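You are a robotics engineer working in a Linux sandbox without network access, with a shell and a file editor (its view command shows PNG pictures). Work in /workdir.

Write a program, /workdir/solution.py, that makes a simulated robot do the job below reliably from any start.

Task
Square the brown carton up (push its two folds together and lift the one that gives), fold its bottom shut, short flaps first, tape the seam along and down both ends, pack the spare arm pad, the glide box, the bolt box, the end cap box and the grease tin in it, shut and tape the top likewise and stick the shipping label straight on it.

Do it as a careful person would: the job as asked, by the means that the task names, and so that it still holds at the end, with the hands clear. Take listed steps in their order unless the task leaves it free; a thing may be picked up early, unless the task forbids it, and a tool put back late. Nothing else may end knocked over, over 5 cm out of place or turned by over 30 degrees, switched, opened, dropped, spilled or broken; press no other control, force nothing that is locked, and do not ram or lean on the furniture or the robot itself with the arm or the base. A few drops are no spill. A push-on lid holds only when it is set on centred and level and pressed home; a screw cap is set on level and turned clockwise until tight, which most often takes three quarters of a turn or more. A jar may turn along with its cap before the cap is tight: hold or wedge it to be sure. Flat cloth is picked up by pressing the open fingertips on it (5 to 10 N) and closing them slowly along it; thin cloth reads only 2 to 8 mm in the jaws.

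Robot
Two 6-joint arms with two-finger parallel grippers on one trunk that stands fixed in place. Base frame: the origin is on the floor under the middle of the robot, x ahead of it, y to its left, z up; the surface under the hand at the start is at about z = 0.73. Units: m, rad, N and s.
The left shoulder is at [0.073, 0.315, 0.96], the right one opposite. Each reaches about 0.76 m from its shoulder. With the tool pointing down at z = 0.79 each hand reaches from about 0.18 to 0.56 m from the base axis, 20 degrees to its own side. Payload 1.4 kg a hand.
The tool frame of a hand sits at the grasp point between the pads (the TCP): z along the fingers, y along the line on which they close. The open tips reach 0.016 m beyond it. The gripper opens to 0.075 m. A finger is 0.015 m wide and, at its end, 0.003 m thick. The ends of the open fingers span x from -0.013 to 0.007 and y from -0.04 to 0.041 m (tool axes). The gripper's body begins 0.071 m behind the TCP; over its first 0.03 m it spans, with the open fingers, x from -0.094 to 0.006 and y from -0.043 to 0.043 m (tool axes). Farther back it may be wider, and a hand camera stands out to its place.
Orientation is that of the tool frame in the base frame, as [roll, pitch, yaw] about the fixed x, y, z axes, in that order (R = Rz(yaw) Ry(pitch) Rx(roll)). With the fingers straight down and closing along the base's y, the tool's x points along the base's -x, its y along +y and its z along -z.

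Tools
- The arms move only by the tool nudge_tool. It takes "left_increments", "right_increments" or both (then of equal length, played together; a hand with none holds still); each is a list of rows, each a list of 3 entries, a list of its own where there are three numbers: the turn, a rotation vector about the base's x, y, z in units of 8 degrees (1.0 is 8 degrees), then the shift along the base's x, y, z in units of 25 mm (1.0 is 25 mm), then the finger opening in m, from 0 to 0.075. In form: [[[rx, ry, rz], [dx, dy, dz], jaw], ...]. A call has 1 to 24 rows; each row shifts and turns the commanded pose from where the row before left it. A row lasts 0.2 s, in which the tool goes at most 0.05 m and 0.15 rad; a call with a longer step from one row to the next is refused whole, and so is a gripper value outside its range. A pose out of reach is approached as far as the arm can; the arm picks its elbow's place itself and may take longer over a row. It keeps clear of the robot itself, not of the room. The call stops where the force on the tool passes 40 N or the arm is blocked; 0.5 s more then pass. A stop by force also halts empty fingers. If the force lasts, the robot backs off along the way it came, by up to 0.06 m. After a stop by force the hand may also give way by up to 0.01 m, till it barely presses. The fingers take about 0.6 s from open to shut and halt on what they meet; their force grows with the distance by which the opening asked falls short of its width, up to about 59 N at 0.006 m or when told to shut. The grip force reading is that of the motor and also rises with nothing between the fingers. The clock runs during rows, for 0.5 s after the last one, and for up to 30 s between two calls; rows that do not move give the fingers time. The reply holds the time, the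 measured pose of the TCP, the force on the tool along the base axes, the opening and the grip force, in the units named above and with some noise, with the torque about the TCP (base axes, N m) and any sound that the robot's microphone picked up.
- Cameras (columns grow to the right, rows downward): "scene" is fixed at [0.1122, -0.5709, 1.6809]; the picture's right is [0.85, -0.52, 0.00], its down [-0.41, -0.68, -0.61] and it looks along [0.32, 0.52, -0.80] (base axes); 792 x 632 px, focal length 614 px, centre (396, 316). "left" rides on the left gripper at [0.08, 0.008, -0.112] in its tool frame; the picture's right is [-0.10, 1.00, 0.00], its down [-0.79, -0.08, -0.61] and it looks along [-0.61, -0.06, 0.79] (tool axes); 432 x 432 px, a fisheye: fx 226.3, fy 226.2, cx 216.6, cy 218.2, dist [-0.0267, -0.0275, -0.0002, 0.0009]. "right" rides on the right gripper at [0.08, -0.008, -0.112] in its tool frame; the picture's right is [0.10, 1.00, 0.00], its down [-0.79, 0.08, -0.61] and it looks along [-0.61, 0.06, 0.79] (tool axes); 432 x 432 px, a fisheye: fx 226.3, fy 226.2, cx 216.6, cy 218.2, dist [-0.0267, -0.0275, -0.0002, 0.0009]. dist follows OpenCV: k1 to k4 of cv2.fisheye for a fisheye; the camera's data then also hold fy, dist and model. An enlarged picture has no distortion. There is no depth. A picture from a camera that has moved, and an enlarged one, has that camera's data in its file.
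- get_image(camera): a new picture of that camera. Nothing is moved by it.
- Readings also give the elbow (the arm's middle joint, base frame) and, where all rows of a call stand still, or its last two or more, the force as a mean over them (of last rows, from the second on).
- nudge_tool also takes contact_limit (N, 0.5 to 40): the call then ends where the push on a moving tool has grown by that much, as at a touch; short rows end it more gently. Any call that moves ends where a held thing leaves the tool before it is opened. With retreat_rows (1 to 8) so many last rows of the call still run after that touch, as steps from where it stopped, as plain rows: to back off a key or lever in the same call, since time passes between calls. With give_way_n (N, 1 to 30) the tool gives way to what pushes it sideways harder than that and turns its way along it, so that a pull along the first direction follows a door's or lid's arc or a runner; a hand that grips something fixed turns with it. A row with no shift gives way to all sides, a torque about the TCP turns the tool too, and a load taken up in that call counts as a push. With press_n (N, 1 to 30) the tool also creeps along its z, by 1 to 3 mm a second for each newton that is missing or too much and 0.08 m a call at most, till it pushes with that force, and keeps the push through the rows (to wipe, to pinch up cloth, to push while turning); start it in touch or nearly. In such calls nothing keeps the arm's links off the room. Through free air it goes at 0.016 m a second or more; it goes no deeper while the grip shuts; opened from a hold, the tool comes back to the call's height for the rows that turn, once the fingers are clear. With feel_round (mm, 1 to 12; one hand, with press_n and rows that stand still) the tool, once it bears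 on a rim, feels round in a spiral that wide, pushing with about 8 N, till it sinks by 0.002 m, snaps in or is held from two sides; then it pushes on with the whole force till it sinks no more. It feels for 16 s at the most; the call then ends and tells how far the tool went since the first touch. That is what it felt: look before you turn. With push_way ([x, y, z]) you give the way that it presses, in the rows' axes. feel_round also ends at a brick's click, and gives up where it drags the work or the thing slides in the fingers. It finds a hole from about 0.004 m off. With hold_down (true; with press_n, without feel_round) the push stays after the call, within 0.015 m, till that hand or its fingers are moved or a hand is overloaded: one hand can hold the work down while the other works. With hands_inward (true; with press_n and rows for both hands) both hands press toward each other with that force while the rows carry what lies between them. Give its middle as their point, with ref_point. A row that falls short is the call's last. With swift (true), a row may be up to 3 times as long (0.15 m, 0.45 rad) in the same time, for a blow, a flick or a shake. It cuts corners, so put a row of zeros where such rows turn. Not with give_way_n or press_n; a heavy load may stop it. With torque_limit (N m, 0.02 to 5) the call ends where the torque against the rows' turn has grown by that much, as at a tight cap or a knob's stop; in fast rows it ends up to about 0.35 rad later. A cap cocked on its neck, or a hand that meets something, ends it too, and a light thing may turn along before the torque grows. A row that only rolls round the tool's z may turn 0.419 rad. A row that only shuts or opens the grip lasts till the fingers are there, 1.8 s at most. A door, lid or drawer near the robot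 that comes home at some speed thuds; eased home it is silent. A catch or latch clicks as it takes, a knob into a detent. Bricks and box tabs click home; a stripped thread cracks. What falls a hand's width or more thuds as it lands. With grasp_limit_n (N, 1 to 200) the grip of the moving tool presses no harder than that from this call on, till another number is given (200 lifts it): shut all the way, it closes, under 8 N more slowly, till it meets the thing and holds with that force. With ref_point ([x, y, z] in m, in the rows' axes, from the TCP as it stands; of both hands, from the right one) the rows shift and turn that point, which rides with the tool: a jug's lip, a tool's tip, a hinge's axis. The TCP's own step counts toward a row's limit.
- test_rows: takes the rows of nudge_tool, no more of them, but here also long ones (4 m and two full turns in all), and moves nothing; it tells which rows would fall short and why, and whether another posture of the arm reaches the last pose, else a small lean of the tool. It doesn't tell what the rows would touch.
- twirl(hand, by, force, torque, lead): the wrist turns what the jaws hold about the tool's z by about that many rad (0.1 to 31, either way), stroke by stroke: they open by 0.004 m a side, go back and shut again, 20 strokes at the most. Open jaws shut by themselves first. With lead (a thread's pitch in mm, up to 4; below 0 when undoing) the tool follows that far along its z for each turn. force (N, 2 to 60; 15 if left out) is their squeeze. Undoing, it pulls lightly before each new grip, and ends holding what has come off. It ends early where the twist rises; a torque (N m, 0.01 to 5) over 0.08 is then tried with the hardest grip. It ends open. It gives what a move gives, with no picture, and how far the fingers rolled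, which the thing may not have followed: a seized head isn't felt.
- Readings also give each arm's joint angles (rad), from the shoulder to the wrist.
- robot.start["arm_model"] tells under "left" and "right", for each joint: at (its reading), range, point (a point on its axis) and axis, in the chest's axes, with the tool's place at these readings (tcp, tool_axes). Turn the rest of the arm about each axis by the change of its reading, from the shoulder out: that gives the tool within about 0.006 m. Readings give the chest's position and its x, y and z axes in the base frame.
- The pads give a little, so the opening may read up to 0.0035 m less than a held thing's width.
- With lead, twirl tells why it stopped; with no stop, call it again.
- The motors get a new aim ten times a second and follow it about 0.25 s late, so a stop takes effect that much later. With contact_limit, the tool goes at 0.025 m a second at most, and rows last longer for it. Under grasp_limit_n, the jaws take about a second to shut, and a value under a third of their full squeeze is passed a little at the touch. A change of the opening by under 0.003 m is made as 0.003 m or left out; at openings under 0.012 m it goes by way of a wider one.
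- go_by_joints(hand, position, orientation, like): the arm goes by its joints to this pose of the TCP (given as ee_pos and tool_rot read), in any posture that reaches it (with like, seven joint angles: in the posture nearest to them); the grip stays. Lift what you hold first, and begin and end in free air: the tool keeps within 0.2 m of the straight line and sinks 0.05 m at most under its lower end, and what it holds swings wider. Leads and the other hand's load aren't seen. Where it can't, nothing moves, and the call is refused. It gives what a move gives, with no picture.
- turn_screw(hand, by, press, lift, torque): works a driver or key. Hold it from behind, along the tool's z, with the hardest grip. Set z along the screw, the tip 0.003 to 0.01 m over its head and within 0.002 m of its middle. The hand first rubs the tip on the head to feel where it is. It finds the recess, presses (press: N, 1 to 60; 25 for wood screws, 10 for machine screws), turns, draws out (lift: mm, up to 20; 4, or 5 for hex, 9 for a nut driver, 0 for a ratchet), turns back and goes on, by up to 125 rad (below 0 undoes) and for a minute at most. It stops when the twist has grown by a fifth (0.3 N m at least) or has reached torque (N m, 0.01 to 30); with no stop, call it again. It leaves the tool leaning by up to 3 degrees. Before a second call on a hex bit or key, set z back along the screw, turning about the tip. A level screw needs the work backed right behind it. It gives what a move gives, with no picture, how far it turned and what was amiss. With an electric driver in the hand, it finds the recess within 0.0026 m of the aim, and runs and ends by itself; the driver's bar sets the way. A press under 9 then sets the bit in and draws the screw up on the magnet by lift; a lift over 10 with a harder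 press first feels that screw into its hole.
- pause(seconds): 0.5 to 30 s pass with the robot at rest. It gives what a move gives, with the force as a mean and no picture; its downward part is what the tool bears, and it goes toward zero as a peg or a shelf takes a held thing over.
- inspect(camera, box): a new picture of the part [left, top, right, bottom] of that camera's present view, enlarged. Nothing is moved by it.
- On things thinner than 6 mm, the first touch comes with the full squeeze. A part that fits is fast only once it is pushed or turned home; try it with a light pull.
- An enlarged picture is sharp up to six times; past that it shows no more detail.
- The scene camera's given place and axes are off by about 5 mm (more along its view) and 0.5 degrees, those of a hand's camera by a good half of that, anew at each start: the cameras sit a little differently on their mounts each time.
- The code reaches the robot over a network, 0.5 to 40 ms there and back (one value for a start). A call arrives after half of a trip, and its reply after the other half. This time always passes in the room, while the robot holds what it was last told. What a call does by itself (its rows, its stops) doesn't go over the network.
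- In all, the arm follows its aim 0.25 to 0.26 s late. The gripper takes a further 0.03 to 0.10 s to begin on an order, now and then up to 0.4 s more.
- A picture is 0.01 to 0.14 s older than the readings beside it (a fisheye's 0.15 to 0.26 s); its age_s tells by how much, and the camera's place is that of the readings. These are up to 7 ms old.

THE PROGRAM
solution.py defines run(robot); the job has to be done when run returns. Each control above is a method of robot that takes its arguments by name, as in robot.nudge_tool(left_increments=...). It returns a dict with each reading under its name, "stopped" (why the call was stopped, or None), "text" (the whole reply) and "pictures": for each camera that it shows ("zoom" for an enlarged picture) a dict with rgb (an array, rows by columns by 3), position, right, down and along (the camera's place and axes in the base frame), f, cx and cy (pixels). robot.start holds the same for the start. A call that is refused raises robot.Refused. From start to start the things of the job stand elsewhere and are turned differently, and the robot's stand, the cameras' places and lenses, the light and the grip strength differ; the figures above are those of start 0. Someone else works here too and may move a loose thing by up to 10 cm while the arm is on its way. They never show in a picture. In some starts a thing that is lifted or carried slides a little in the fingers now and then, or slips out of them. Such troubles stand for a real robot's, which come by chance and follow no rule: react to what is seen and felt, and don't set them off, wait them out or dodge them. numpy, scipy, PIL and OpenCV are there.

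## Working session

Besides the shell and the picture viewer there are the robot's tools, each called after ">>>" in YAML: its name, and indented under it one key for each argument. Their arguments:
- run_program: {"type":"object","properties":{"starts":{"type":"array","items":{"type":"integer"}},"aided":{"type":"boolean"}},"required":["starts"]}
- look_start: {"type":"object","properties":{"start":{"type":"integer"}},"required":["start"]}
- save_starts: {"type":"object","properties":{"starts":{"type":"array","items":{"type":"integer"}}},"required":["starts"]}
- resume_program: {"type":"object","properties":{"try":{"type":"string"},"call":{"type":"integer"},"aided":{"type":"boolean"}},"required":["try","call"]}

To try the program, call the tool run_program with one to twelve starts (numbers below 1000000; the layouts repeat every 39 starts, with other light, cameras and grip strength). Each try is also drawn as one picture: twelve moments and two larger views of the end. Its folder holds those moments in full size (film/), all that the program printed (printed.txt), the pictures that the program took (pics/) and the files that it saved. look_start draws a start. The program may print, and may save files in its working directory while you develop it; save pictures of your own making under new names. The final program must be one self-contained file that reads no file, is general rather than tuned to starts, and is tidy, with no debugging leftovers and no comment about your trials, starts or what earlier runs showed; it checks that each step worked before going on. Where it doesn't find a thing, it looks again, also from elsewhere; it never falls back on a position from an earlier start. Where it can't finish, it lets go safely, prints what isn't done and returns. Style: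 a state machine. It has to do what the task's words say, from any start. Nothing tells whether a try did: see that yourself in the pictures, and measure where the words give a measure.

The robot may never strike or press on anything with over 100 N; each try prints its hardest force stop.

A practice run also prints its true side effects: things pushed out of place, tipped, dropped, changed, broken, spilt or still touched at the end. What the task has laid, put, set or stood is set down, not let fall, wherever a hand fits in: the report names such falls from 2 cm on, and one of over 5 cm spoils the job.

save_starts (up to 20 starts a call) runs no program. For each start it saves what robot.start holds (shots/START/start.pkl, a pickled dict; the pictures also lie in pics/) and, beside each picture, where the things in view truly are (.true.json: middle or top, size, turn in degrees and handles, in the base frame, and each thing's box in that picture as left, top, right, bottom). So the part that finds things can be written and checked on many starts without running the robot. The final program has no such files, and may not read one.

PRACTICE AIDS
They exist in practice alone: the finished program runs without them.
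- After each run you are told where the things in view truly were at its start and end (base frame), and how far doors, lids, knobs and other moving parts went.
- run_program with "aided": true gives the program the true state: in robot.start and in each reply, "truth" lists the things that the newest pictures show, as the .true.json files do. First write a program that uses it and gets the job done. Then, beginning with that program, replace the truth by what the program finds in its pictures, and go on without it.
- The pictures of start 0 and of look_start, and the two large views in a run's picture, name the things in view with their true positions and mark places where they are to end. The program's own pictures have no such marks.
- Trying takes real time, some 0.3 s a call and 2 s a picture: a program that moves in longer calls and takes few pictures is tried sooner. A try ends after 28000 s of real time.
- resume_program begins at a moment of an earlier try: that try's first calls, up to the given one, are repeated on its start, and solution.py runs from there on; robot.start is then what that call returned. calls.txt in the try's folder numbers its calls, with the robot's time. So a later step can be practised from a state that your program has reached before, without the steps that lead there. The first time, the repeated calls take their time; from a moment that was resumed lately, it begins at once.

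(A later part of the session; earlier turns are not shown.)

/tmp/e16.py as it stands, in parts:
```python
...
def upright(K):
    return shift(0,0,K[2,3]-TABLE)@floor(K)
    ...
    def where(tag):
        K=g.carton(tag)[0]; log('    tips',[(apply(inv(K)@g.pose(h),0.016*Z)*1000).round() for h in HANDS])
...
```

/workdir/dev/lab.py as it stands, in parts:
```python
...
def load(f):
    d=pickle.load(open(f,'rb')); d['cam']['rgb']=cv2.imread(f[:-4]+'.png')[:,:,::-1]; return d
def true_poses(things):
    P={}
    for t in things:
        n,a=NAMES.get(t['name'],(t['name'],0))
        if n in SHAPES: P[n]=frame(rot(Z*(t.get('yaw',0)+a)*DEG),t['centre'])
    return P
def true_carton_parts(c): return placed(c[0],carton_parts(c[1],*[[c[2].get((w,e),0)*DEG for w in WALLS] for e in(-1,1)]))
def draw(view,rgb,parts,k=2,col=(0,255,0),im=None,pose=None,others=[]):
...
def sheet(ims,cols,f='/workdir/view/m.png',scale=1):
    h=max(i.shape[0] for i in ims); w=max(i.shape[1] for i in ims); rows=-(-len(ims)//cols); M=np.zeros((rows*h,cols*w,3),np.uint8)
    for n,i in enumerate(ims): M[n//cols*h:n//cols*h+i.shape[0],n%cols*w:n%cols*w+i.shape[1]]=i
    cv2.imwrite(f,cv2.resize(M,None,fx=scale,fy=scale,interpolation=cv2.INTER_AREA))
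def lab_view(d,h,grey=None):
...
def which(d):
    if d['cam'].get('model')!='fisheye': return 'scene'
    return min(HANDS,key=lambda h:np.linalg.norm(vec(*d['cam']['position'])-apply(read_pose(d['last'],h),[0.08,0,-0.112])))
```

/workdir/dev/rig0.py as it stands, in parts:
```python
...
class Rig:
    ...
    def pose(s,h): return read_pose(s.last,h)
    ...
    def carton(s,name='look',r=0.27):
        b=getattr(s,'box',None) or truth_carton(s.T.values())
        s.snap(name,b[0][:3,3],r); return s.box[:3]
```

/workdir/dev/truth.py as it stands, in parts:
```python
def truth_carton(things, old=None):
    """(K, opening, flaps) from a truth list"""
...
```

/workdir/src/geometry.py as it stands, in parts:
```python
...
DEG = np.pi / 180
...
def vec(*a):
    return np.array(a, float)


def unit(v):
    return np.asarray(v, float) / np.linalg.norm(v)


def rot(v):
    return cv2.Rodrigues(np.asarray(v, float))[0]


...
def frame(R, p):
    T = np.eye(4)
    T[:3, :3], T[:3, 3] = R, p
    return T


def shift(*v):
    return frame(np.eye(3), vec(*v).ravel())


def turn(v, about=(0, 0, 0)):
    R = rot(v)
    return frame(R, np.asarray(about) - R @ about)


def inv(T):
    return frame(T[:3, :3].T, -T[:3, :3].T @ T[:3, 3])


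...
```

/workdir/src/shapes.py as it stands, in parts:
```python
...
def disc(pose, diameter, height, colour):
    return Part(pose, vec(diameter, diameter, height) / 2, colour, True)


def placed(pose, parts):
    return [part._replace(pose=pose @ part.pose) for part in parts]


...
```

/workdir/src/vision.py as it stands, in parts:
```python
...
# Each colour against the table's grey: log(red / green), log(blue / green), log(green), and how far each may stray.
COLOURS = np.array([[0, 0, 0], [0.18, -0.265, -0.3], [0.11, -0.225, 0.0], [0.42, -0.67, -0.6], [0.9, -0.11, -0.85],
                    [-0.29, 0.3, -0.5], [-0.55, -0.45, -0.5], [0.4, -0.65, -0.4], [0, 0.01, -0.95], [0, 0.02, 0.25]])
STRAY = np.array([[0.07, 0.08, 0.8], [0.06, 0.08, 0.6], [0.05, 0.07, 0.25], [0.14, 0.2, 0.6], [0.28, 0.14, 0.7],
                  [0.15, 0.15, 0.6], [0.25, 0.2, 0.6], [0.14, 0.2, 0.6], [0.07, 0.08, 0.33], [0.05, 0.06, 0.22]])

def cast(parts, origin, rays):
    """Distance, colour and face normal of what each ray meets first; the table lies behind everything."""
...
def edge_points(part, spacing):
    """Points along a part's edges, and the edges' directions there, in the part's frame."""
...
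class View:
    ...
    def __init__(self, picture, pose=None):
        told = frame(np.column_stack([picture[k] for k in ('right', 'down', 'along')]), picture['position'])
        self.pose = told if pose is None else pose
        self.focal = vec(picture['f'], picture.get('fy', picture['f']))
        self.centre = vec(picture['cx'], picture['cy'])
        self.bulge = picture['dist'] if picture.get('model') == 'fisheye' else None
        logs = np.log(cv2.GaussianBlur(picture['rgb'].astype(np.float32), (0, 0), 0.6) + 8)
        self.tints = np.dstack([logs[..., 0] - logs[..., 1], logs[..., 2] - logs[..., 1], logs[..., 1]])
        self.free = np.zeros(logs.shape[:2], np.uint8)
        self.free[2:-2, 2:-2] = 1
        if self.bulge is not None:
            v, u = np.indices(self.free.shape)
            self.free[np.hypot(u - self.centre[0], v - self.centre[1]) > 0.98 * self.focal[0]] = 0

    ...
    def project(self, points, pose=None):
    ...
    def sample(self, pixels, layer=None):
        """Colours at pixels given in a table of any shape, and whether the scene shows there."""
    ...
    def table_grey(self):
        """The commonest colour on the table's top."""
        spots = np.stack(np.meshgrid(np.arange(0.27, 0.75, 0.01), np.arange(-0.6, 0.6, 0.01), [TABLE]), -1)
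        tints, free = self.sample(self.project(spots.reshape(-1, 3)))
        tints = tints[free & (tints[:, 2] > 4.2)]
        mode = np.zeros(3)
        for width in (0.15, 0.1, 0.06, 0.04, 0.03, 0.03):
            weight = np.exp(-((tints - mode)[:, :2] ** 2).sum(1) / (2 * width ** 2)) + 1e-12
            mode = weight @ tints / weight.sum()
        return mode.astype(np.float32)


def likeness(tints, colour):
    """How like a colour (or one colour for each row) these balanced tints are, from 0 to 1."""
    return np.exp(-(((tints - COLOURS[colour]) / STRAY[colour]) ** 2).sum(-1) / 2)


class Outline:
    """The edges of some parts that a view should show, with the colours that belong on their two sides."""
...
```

View /workdir/view/m.png

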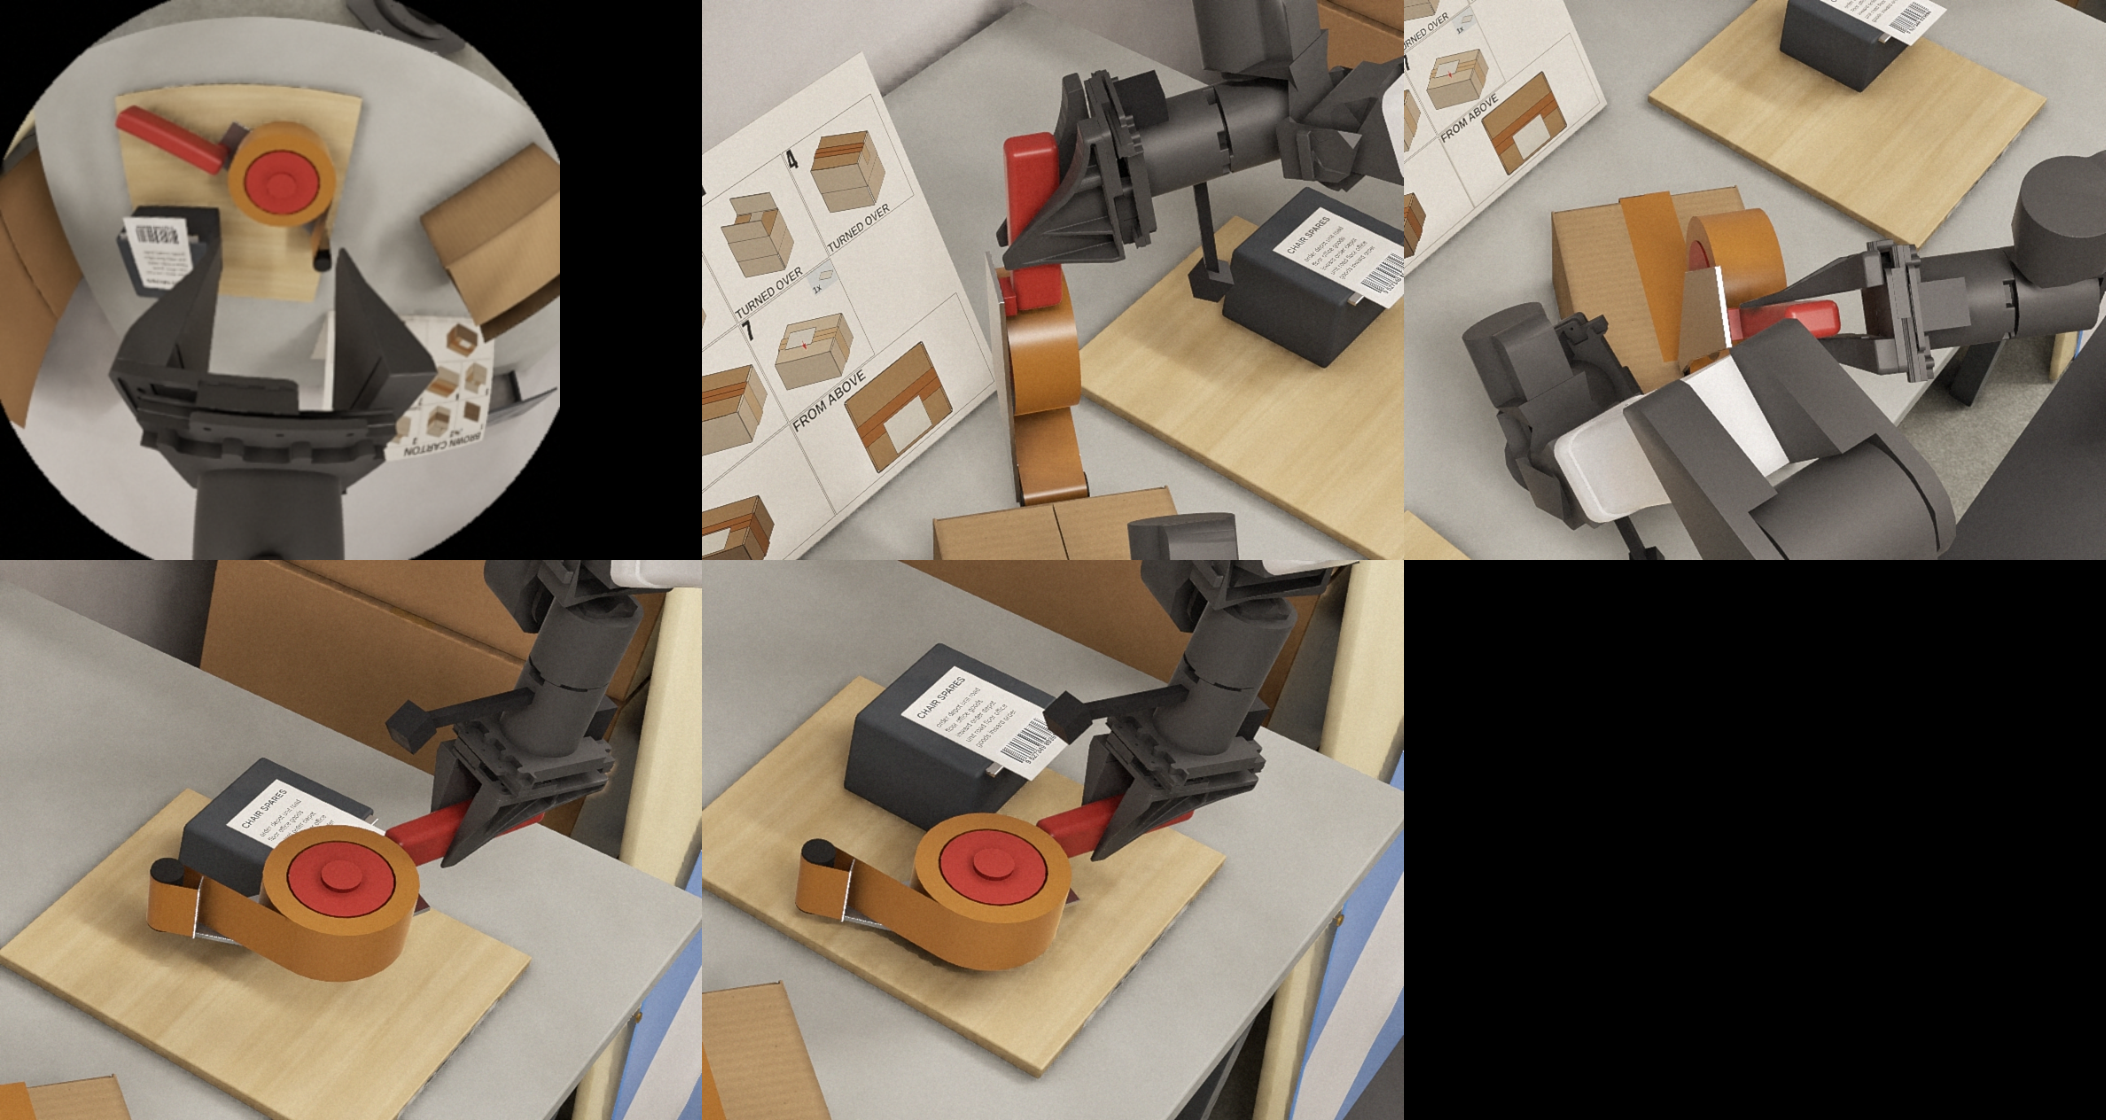

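```bash
cd /workdir; cat > dev/t9.py <<'E'
exec(open('/workdir/dev/lab.py').read())
O=pickle.load(open('/workdir/dev/cams.pkl','rb')); ims=[]
def gun(x):
    return [disc(shift(x[0:3]),x[3],x[4],AMBER),disc(shift(x[0:2][0],x[1],x[5]),x[6],0.04,RED),box(shift(x[7:10]),x[10:13],RED),disc(shift(x[13:16]),x[16],0.05,BLACK)]
x0=vec(.036,.009,0,.107,.048,.006,.066,-.094,-.015,0,.119,.024,.03,.1415,-.0505,0.002,.022)
for run in sorted({o['run'] for o in O}):
    D=[load(f) for f in sorted(glob.glob(run+'/s*.pkl'))]; things=[t for d in D for t in d['truth']]; P=true_poses(things)
    if 'gun' not in P: continue
    others=true_carton_parts(truth_carton(things))+[p for n,T in P.items() if n!='gun' for p in placed(T,SHAPES[n])]
    oo=[o for o in O if o['run']==run]; G={}; V=[]
    for d,o in zip(D,oo):
        h=which(d); v=lab_view(d,h,G.get(h)); G[h]=v.grey; v.pose=o['true']; v.rgb=d['cam']['rgb']
        if o['u'][:3].max()<0.003 or h=='scene': V.append(v)
    x,u,m=fit(lambda x:(placed(P['gun'],gun(x)),[v.pose for v in V]),x0,[0.005]*17,V,others,spreads=(4,3,2,2,1.3,1.3),spacing=0.005)
    print(run[-2:],P['gun'][2,3],(x*1000).round(1),round(m,2))
    for v in sorted(V,key=lambda v:np.linalg.norm(v.pose[:3,3]-P['gun'][:3,3]))[:2]:
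        im=draw(v,v.rgb,placed(P['gun'],gun(x)),k=2.5); c=(v.project(P['gun'][:3,3])[0]*2.5).astype(int).clip(220,860); ims.append(im[c[1]-220:c[1]+220,c[0]-220:c[0]+220])
print((u*1000).round(1)); print([t for t in things if 'gun' in t['name']][0]); sheet(ims[:4],4)
E
python3 dev/t9.py
```

```text
t0 0.771 [ 35.   10.    1.9 107.   48.    6.   66.  -90.3 -17.6  -1.1 119.   24.   30.  141.4 -50.4   1.7  22. ] 0.6
10 0.771 [ 36.5   9.5   2.  107.   48.    6.2  66.  -90.8 -14.5   3.  119.   24.   30.  140.2 -50.6   2.   22. ] 0.6
15 0.771 [ 35.8  10.2   1.6 107.   48.    6.1  66.  -89.6 -15.2   0.8 119.   24.   30.  141.8 -50.1   0.8  22. ] 0.58
t2 0.771 [ 35.9  10.5   1.8 107.   48.    6.2  66.  -90.7 -18.5  -1.2 119.   24.   30.  142.3 -49.1   0.9  22. ] 0.56
t6 0.771 [ 35.9   9.1   1.6 107.   48.    6.   66.  -91.1 -15.9   0.1 119.   24.   30.  142.2 -49.9   1.5  22. ] 0.59
[0.5 0.4 0.4 5.  5.  0.5 5.  0.6 0.5 0.5 5.  5.  5.  2.4 2.5 2.5 5. ]
{'name': 'red tape gun', 'centre': [0.507, -0.177, 0.771], 'size': [0.307, 0.125, 0.058], 'yaw': 2.0, 'tilt': 0, 'foot_top_z': [0.742, 0.8], 'handles': [[0.414, -0.197, 0.771]]}
```

View /workdir/view/m.png

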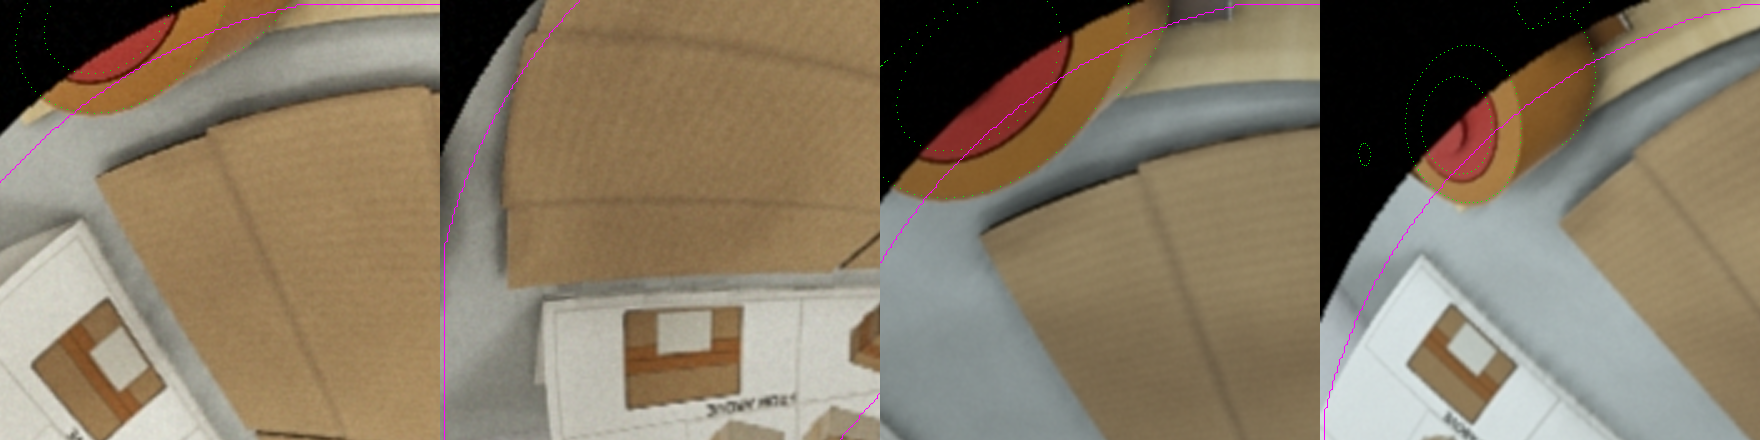

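```bash
cd /workdir; python3 - <<'E'
s=open('dev/t9.py').read()
s=s.replace("def gun(x):","""_p=Outline.points
def pts(self,parts):
    H=np.array([p.half for p in parts])
    if not hasattr(self,'H'): self.H=H
    l=self.local; self.local=l*(H/self.H)[self.owner]; r=_p(self,parts); self.local=l; return r
Outline.points=pts
def gun(x):""")
s=s.replace("key=lambda v:np.linalg.norm(v.pose[:3,3]-P['gun'][:3,3]))[:2]","key=lambda v:np.linalg.norm(v.pose[:3,3]-P['gun'][:3,3])+0.002*np.linalg.norm(v.project(P['gun'][:3,3])[0]-[216,140]))[:1]")
s=s.replace(".clip(220,860)",".clip(180,900)").replace("-220:","-180:").replace("+220","+180")
open('dev/t9.py','w').write(s)
E
python3 dev/t9.py
```

```text
t0 0.771 [ 34.9  10.2   2.1 106.6  47.6   6.4  70.3 -88.8 -16.1   0.7 123.9  20.1  27.1 141.4 -50.5   1.7  22.3] 0.65
10 0.771 [ 36.7   9.3   2.4 107.9  47.    6.2  70.2 -88.7 -16.5   1.2 123.9  18.6  27.1 140.2 -50.6   2.1  21.8] 0.65
15 0.771 [ 36.2  10.3   1.9 107.4  47.1   6.   71.  -89.7 -14.8   2.3 121.3  18.5  26.4 141.7 -50.1   0.8  22.2] 0.63
t2 0.771 [ 36.1   8.4   2.4 110.7  47.    6.   66.  -87.8 -16.8   1.6 125.7  21.   25.6 142.3 -49.1   0.9  21.9] 0.65
t6 0.771 [ 36.1   8.9   2.  107.5  46.7   5.8  71.  -88.7 -16.8   1.1 125.3  19.6  26.7 142.  -49.9   1.1  23.3] 0.69
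[0.5 0.4 0.5 0.8 0.9 0.4 0.8 0.8 0.4 0.4 1.6 0.7 0.8 2.3 2.2 2.3 2.8]
{'name': 'red tape gun', 'centre': [0.507, -0.177, 0.771], 'size': [0.307, 0.125, 0.058], 'yaw': 2.0, 'tilt': 0, 'foot_top_z': [0.742, 0.8], 'handles': [[0.414, -0.197, 0.771]]}
```

View /workdir/view/m.png

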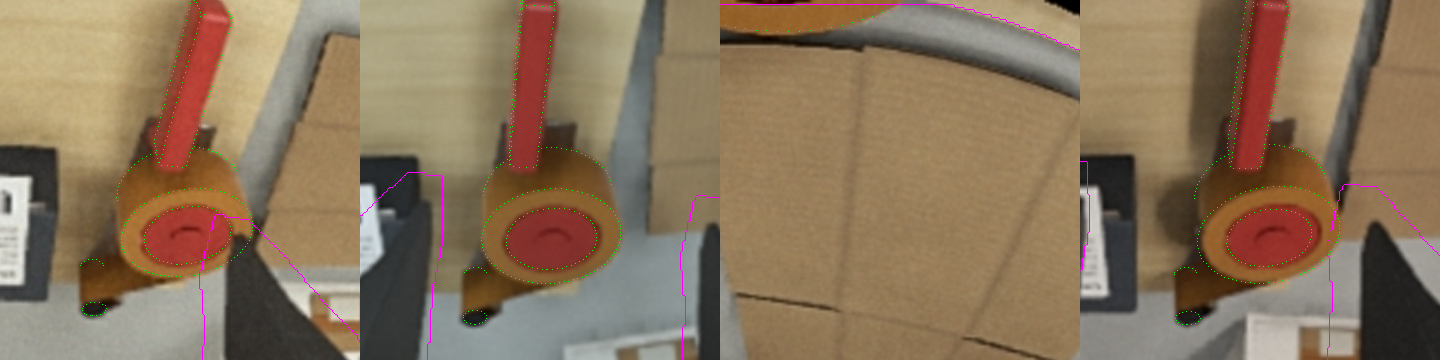

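```bash
cd /workdir; cat > src/shapes.py <<'E'


# ---------------------------------------------------------------- the things, as boxes and discs

TABLE, BOARD = 0.73, 0.012
LENGTH, WIDTH, CARD, FLAP, SLOT = 0.24, 0.17, 0.004, 0.086, 0.007
CREASES = (0.051, 0.047)
ROLLER, ROLLER_RADIUS = vec(0.1415, -0.0505, 0.002), 0.012
GREY, BROWN, WOOD, AMBER, RED, BLUE, GREEN, BLACK, WHITE = range(9)
LYING, ON_FLAPS, ON_BOTTOM = range(3)

Part = namedtuple('Part', 'pose half colour disc')


def box(pose, size, colour):
    return Part(pose, np.asarray(size, float) / 2, colour, False)


def disc(pose, diameter, height, colour):
    return Part(pose, vec(diameter, diameter, height) / 2, colour, True)


def placed(pose, parts):
    return [part._replace(pose=pose @ part.pose) for part in parts]


def level(x, y, yaw, z=TABLE):
    return frame(rot(yaw * Z), (x, y, z))


def heading(pose):
    return np.arctan2(pose[1, 0], pose[0, 0])


def slid(pose, x):
    """A pose shifted by x[:2] on the table and turned by x[2] about its own upright."""
    return shift(x[0], x[1], 0) @ turn(x[2] * Z, pose[:3, 3]) @ pose


# Each thing's frame lies under it, on what it stands on; the gun's lies in its middle, with x toward its nose.
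SHAPES = {
    'order board': [box(shift(0, 0, BOARD / 2), (0.34, 0.2, BOARD), WOOD)],
    'packing board': [box(shift(0, 0, BOARD / 2), (0.34, 0.28, BOARD), WOOD)],
    'spare arm pad': [box(shift(0, 0, 0.012), (0.158, 0.048, 0.024), BLACK)],
    'glide box': [box(shift(0, 0, 0.019), (0.075, 0.05, 0.038), BLUE)],
    'bolt box': [box(shift(0, 0, 0.015), (0.06, 0.04, 0.03), RED)],
    'end cap box': [box(shift(0, 0, 0.017), (0.055, 0.04, 0.034), AMBER)],
    'grease tin': [disc(shift(0, 0, 0.015), 0.052, 0.03, GREEN)],
    'feeder': [box(shift(0, 0, 0.037), (0.118, 0.12, 0.074), BLACK)],
    'label': [box(np.eye(4), (0.114, 0.076, 0.001), WHITE)],
    'gun': [disc(shift(0.036, 0.0095, 0.002), 0.107, 0.047, AMBER), disc(shift(0.036, 0.0095, 0.006), 0.072, 0.04, RED),
            box(shift(-0.089, -0.016, 0.001), (0.125, 0.02, 0.027), RED), disc(shift(ROLLER), 0.024, 0.047, AMBER),
            disc(shift(ROLLER + 0.001 * Z), 0.022, 0.05, BLACK),
            box(shift(0.1137, 0.0007, 0.002) @ turn(-49.6 * DEG * Z), (0.114, 0.001, 0.047), AMBER)],
}
GUN_HEIGHT, LABEL_ON_FEEDER = 0.029, shift(-0.026, 0, 0.075)


def wall_frames(opening):
    """The frames of the front, left, back and right wall: x along the tube, y along the wall, z inward.

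    They are given from the tube's middle, with y toward the left wall and z toward the back wall."""
    rise = WIDTH * vec(0, -np.cos(opening), np.sin(opening))
    corners = np.array([-LENGTH * Y - rise, LENGTH * Y - rise, LENGTH * Y + rise, -LENGTH * Y + rise]) / 2
    frames = []
    for a, b in zip(corners, np.roll(corners, -1, 0)):
        along = unit(b - a)
        inward = vec(0, -along[2], along[1])
        frames.append(frame(np.column_stack([X, along, inward]), (a + b) / 2 - inward * CARD / 2))
    return frames


class Carton(namedtuple('Carton', 'place stance opening flaps')):
    """The carton. Its place lies on the table, under the front wall when it lies and else under its middle, with y
    along the long walls. The flaps' angles are those of the end that faces the robot or faces up."""

    def middle(self):
        if self.stance == LYING:
            return self.place @ shift(0, 0, CARD / 2) @ inv(wall_frames(self.opening)[0])
        height = CREASES[0] + (FLAP if self.stance == ON_FLAPS else CARD)
        return self.place @ shift(0, 0, height) @ turn(np.pi / 2 * Y)

    def parts(self):
        parts, far_end = [], np.pi / 2 if self.stance == ON_BOTTOM else 0.0
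        for i, wall in enumerate(wall_frames(self.opening)):
            span, crease = (LENGTH, WIDTH)[i % 2], CREASES[i % 2]
            parts.append(box(wall, (2 * crease, span, CARD), BROWN))
            for end, angle in ((-1, self.flaps[i]), (1, far_end)):
                hinge = wall @ shift(end * crease, 0, CARD / 2) @ turn(-end * angle * Y)
                parts.append(box(hinge @ shift(end * FLAP / 2, 0, -CARD / 2), (FLAP, span - SLOT, CARD), BROWN))
        return placed(self.middle(), parts)


def clearance(balls, parts):
    """The least gap between any of the balls and any of the parts."""
    if not parts:
        return 1.0
    poses, half = np.array([part.pose for part in parts]), np.array([part.half for part in parts])
    local = np.einsum('pji,pbj->pbi', poses[:, :3, :3], balls[:, :3] - poses[:, None, :3, 3])
    beyond = np.abs(local) - half[:, None]
    discs = np.array([part.disc for part in parts])
    beyond[discs, :, 0] = np.hypot(local[discs, :, 0], local[discs, :, 1]) - half[discs, :1]
    beyond[discs, :, 1] = -1
    return (np.linalg.norm(np.maximum(beyond, 0), axis=2) + np.minimum(beyond.max(2), 0) - balls[:, 3]).min()
E
python3 - <<'E'
s=open('/workdir/src/vision.py').read()
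s=s.replace('''[-0.29, 0.3, -0.5], [-0.55, -0.45, -0.5], [0.4, -0.65, -0.4], [0, 0.01, -0.95], [0, 0.02, 0.25]])''','''[-0.29, 0.3, -0.5], [-0.55, -0.45, -0.5], [0, 0.01, -0.95], [0, 0.02, 0.25]])''')
s=s.replace('''[0.15, 0.15, 0.6], [0.25, 0.2, 0.6], [0.14, 0.2, 0.6], [0.07''','''[0.15, 0.15, 0.6], [0.25, 0.2, 0.6], [0.07''')
s=s.replace("[0.42, -0.67, -0.6]","[0.41, -0.66, -0.5]")
a=s.index('def likeness')
s=s[:a]+'''    def share(self, colour):
        """A picture of how clearly each pixel has this colour and no other."""
        if not self.shares:
            like = [likeness(self.tints, c).astype(np.float32) for c in range(len(COLOURS))]
            self.shares = [one * one / (sum(like) + 0.05) for one in like]
        return self.shares[colour]


def likeness(tints, colour):
    """How like a colour (or one colour for each row) these balanced tints are, from 0 to 1."""
    return np.exp(-(((tints - COLOURS[colour]) / STRAY[colour]) ** 2).sum(-1) / 2)


class Outline:
    """The edges of some parts that show from a place, with the colours that belong on their two sides."""

    def __init__(self, origin, focal, parts, others, spacing):
        found = [edge_points(part, spacing) for part in parts]
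        self.owner = np.concatenate([np.full(len(points), i) for i, (points, _) in enumerate(found)])
        self.local, ways = (np.vstack(column) for column in zip(*found))
        self.ways = np.einsum('nij,nj->ni', np.array([part.pose[:3, :3] for part in parts])[self.owner], ways)
        rays = self.points(parts) - origin
        distance = np.linalg.norm(rays, axis=1)
        rays /= distance[:, None]
        self.across = np.cross(rays, self.ways)
        self.across /= np.linalg.norm(self.across, axis=1)[:, None] + 1e-9
        fan = np.vstack([rays + pixels / focal * self.across for pixels in (0, -1.6, 1.6)])
        depth, colour, face = (a.reshape(3, -1, *a.shape[1:]) for a in cast(parts + others, origin, fan))
        self.sides = colour[1:].T
        crease = np.abs((face[1] * face[2]).sum(1)) < 0.9
        leap = np.abs(depth[1] - depth[2]) > 0.12 * distance
        self.keep((depth[0] > distance - 0.0015) & ((colour[1] != colour[2]) | crease | leap))

    def keep(self, chosen):
        for name in ('owner', 'local', 'ways', 'across', 'sides'):
            setattr(self, name, getattr(self, name)[chosen])

    def points(self, parts):
        poses = np.array([part.pose for part in parts])[self.owner]
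        return np.einsum('nij,nj->ni', poses[:, :3, :3], self.local) + poses[:, :3, 3]

    def lay_on(self, view, pose, parts):
        """Keeps what the picture can show, and gives its pixels and their normals."""
        self.keep(view.sample(view.project(self.points(parts), pose))[1])
        points = self.points(parts)
        pixels = view.project(points, pose)
        along = view.project(points + 0.002 * self.ways, pose) - pixels
        return pixels, along[:, ::-1] * [-1, 1] / (np.linalg.norm(along, axis=1)[:, None] + 1e-9)


def match(view, pixels, normals, sides, spread):
    """For each edge point: how far along its normal the picture has such an edge, and how sure that is."""
    reach = int(2.5 * spread) + 1
    steps = np.arange(-reach - 3, reach + 4.0)
    tints, free = view.sample(pixels[:, None] + steps[:, None] * normals[:, None])
    before, after = (tints[:, :-6] + tints[:, 1:-5]) / 2, (tints[:, 6:] + tints[:, 5:-1]) / 2
    fits = likeness(before, sides[:, :1]) * likeness(after, sides[:, 1:])
    contrast = (COLOURS[sides[:, 1]] - COLOURS[sides[:, 0]]) * [1, 1, 0]
    size = np.linalg.norm(contrast, axis=1)[:, None]
    change = tints[:, 2:] - tints[:, :-2]
    slope = np.where(size > 0.15, (change @ contrast[:, :, None])[..., 0] / (size ** 2 + 1e-9),
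                     2.5 * np.abs(change[..., 2]))
    low, middle, high = slope[:, 1:-3], slope[:, 2:-2], slope[:, 3:-1]
    peak = (middle >= low) & (middle > high) & free[:, :-6] & free[:, 6:]
    offsets = steps[3:-3] + (high - low) / np.maximum(2 * (2 * middle - low - high), 1e-6) * peak
    score = peak * np.sqrt(fits) * np.clip(middle / 0.3, 0, 1) ** 2 * np.exp(-offsets ** 2 / (2 * spread ** 2))
    best = np.arange(len(score)), score.argmax(1)
    return offsets[best], score[best] / (score.sum(1) + 0.08)


def nudged(pose, x):
    """A pose shifted by x[:3] and turned by x[3:], both along its own axes."""
    return pose @ frame(rot(x[3:]), x[:3])


def fit(build, x, sigma, views, others=(), spreads=(6, 4, 3, 2, 1.5, 1.3), spacing=0.01):
    """Moves the numbers x till the parts and cameras that build(x) gives agree with the pictures' edges.

    Returns them, how unsure each still is, and the share of the outline that was met."""
    start, x, sigma = np.array(x, float), np.array(x, float), np.asarray(sigma, float)
    for spread in spreads:
        parts, poses = build(x)
        tried = [build(x + 1e-3 * step) for step in np.diag(sigma)]
        rows = []
        for i, view in enumerate(views):
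            outline = Outline(poses[i][:3, 3], view.focal[0], parts, list(others), spacing)
            pixels, normals = outline.lay_on(view, poses[i], parts)
            slopes = [((view.project(outline.points(p), c[i]) - pixels) * normals).sum(1) * 1e3 for p, c in tried]
            rows.append(np.column_stack(slopes + list(match(view, pixels, normals, outline.sides, spread))))
        rows = np.vstack(rows)
        slopes, offset, sure = rows[:, :-2], rows[:, -2], rows[:, -1]
        step = np.zeros(len(x))
        for width in (2 * spread, spread, 0.6 * spread, 0.6 * spread):
            weight = sure / (1 + ((offset - slopes @ step) / width) ** 2) ** 2 / (1 + spread) ** 2
            firmness = (slopes.T * weight) @ slopes + np.eye(len(x))
            step = np.linalg.solve(firmness, slopes.T @ (weight * offset) - (x - start) / sigma)
        x = x + step * sigma
    met = (sure > 0.4) & (np.abs(offset - slopes @ step) < 1.5)
    return x, sigma * np.sqrt(np.diag(np.linalg.inv(firmness))), met.sum() / (len(met) + 5)


def colour_scores(parts, centre, views, moves, blur):
    """For each move (x, y, yaw about the centre): how well the moved parts lie over their colours, up to about 0.7."""
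    total, count = np.zeros(len(moves)), 1e-9
    cos, sin = np.cos(moves[:, 2:]), np.sin(moves[:, 2:])
    spacing = max(np.linalg.norm(part.half) for part in parts) / 7
    for view in views:
        outline = Outline(view.pose[:3, 3], view.focal[0], parts, [], spacing)
        points = outline.points(parts) - centre
        pixels = blur * view.focal[0] / np.linalg.norm(centre - view.pose[:3, 3])
        for colour in {part.colour for part in parts}:
            inward = (outline.sides == colour) @ [-1, 1]
            chosen = inward != 0
            layer = cv2.GaussianBlur(view.share(colour), (0, 0), 0.6 * pixels)
            seen = []
            for way in (1, -1):
                p = points[chosen] + way * blur * inward[chosen, None] * outline.across[chosen]
                p = np.stack([cos * p[:, 0] - sin * p[:, 1] + moves[:, :1], sin * p[:, 0] + cos * p[:, 1] + moves[:, 1:2],
                              0 * cos + p[:, 2]], -1)
                seen.append(view.sample(view.project(p + centre), layer))
            total += ((seen[0][0] - seen[1][0]) * (seen[0][1] & seen[1][1])).sum(1)
            count += chosen.sum()
    return total / count


def search(parts, centre, views, reach, swing):
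    """The move on the table, within reach and swing, that lays the parts best over their colours, and its score."""
    size = max(np.linalg.norm((part.pose[:3, 3] - centre)[:2]) + np.linalg.norm(part.half[:2]) for part in parts)
    best, spans = np.zeros(3), vec(reach, reach, swing)
    for step in (0.015, 0.005):
        steps = vec(step, step, min(0.3, 1.3 * step / size))
        axes = [np.linspace(-span, span, 2 * int(np.ceil(span / s)) + 1) for span, s in zip(spans, steps)]
        moves = best + np.stack(np.meshgrid(*axes), -1).reshape(-1, 3)
        scores = colour_scores(parts, centre, views, moves, 0.003 + 0.5 * step)
        best, spans = moves[scores.argmax()], np.minimum(steps, spans)
    return best, scores.max()
'''
s=s.replace("        return mode.astype(np.float32)\n\n\n","        return mode.astype(np.float32)\n\n")
s=s.replace("        self.free = np.zeros(logs.shape[:2], np.uint8)\n","        self.shares = []\n        self.free = np.zeros(logs.shape[:2], np.uint8)\n")
open('/workdir/src/vision.py','w').write(s)
E
python3 - <<'E'
import pickle
s=pickle.load(open('/workdir/shots/0/start.pkl','rb'))
print([k for k in s]); print(s['left_joint angles'], s['pictures'].keys())
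h=pickle.load(open('/workdir/runs/059_start5/hist.pkl','rb'))
ks={}
for c,r in h:
    for k,v in r.items(): ks.setdefault(k,v)
print({k:v for k,v in ks.items() if k not in s})
import glob
seen={}
for f in glob.glob('/workdir/runs/*/hist.pkl'):
    for c,r in pickle.load(open(f,'rb')):
        if r.get('stopped'): seen.setdefault(r['stopped'][:40],r['stopped'])
        for k,v in r.items():
            if k not in s and k not in ks: ks[k]=v; print(repr(k)[:110],'=>',str(v)[:140])
for v in seen.values(): print('STOP',v[:200])
E
```

```text
['stopped', 'text', 'clock', 'left_ee_pos', 'left_tool_rot', 'left_contact_force', 'left_ft_torque', 'left_opening', 'left_finger_force', 'left_joint angles', 'left_elbow', 'right_ee_pos', 'right_tool_rot', 'right_contact_force', 'right_ft_torque', 'right_opening', 'right_finger_force', 'right_joint angles', 'right_elbow', 'chest position', 'chest axes', 'pictures', 'arm_model']
[-0.845, 0.077, 0.0, 1.627, 1.454, 1.576, -0.829] dict_keys(['scene', 'right', 'left'])
{"left joints allow a turn about the tool's z of": [2.443, -1.745], "right joints allow a turn about the tool's z of": [2.618, -1.571], 'stops so far': '1, the hardest at 47 N', 'left_mean force': [0.72, 0.4, 3.08], 'right_mean force': [0.7, -1.74, 2.61], 'right hand out of reach, approached as far as the arm can': 'row 3 (row 3: joint 4 at its end (1 is at the shoulder); short by 0.006 m and 0.0 rad)', 'heard': 'rip'}
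'stopped in row 4 (left hand)' => the force on the tool passed its limit at 46 N (the readings are from after the stop); the commanded pose is now the measured one
'stopped in row 3 (right hand)' => the force on the tool changed by as much as was asked; the commanded pose now lies on the row's line, as far along as the tool got
'left hand out of reach, approached as far as the arm can' => row 6 (row 6: the arm would meet the robot's body; short by 0.01 m and 0.087 rad)
'stopped in row 13 (left hand)' => the force on the tool passed its limit at 40 N (the readings are from after the stop); the commanded pose is now the measured one
'stopped in row 7 (left hand)' => the force on the tool passed its limit at 40 N (the readings are from after the stop); the commanded pose is now the measured one
'stopped in row 5 (left hand)' => the force on the tool passed its limit at 40 N (the readings are from after the stop); the commanded pose is now the measured one
STOP stopped in row 4 (left hand): the force on the tool passed its limit at 46 N (the readings are from after the stop); the commanded pose is now the measured one
STOP stopped in row 3 (right hand): the force on the tool changed by as much as was asked; the commanded pose now lies on the row's line, as far along as the tool got
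STOP stopped in row 13 (left hand): the force on the tool passed its limit at 40 N (the readings are from after the stop); the commanded pose is now the measured one
STOP stopped in row 7 (left hand): the force on the tool passed its limit at 40 N (the readings are from after the stop); the commanded pose is now the measured one
STOP stopped in row 5 (left hand): the force on the tool passed its limit at 40 N (the readings are from after the stop); the commanded pose is now the measured one
```

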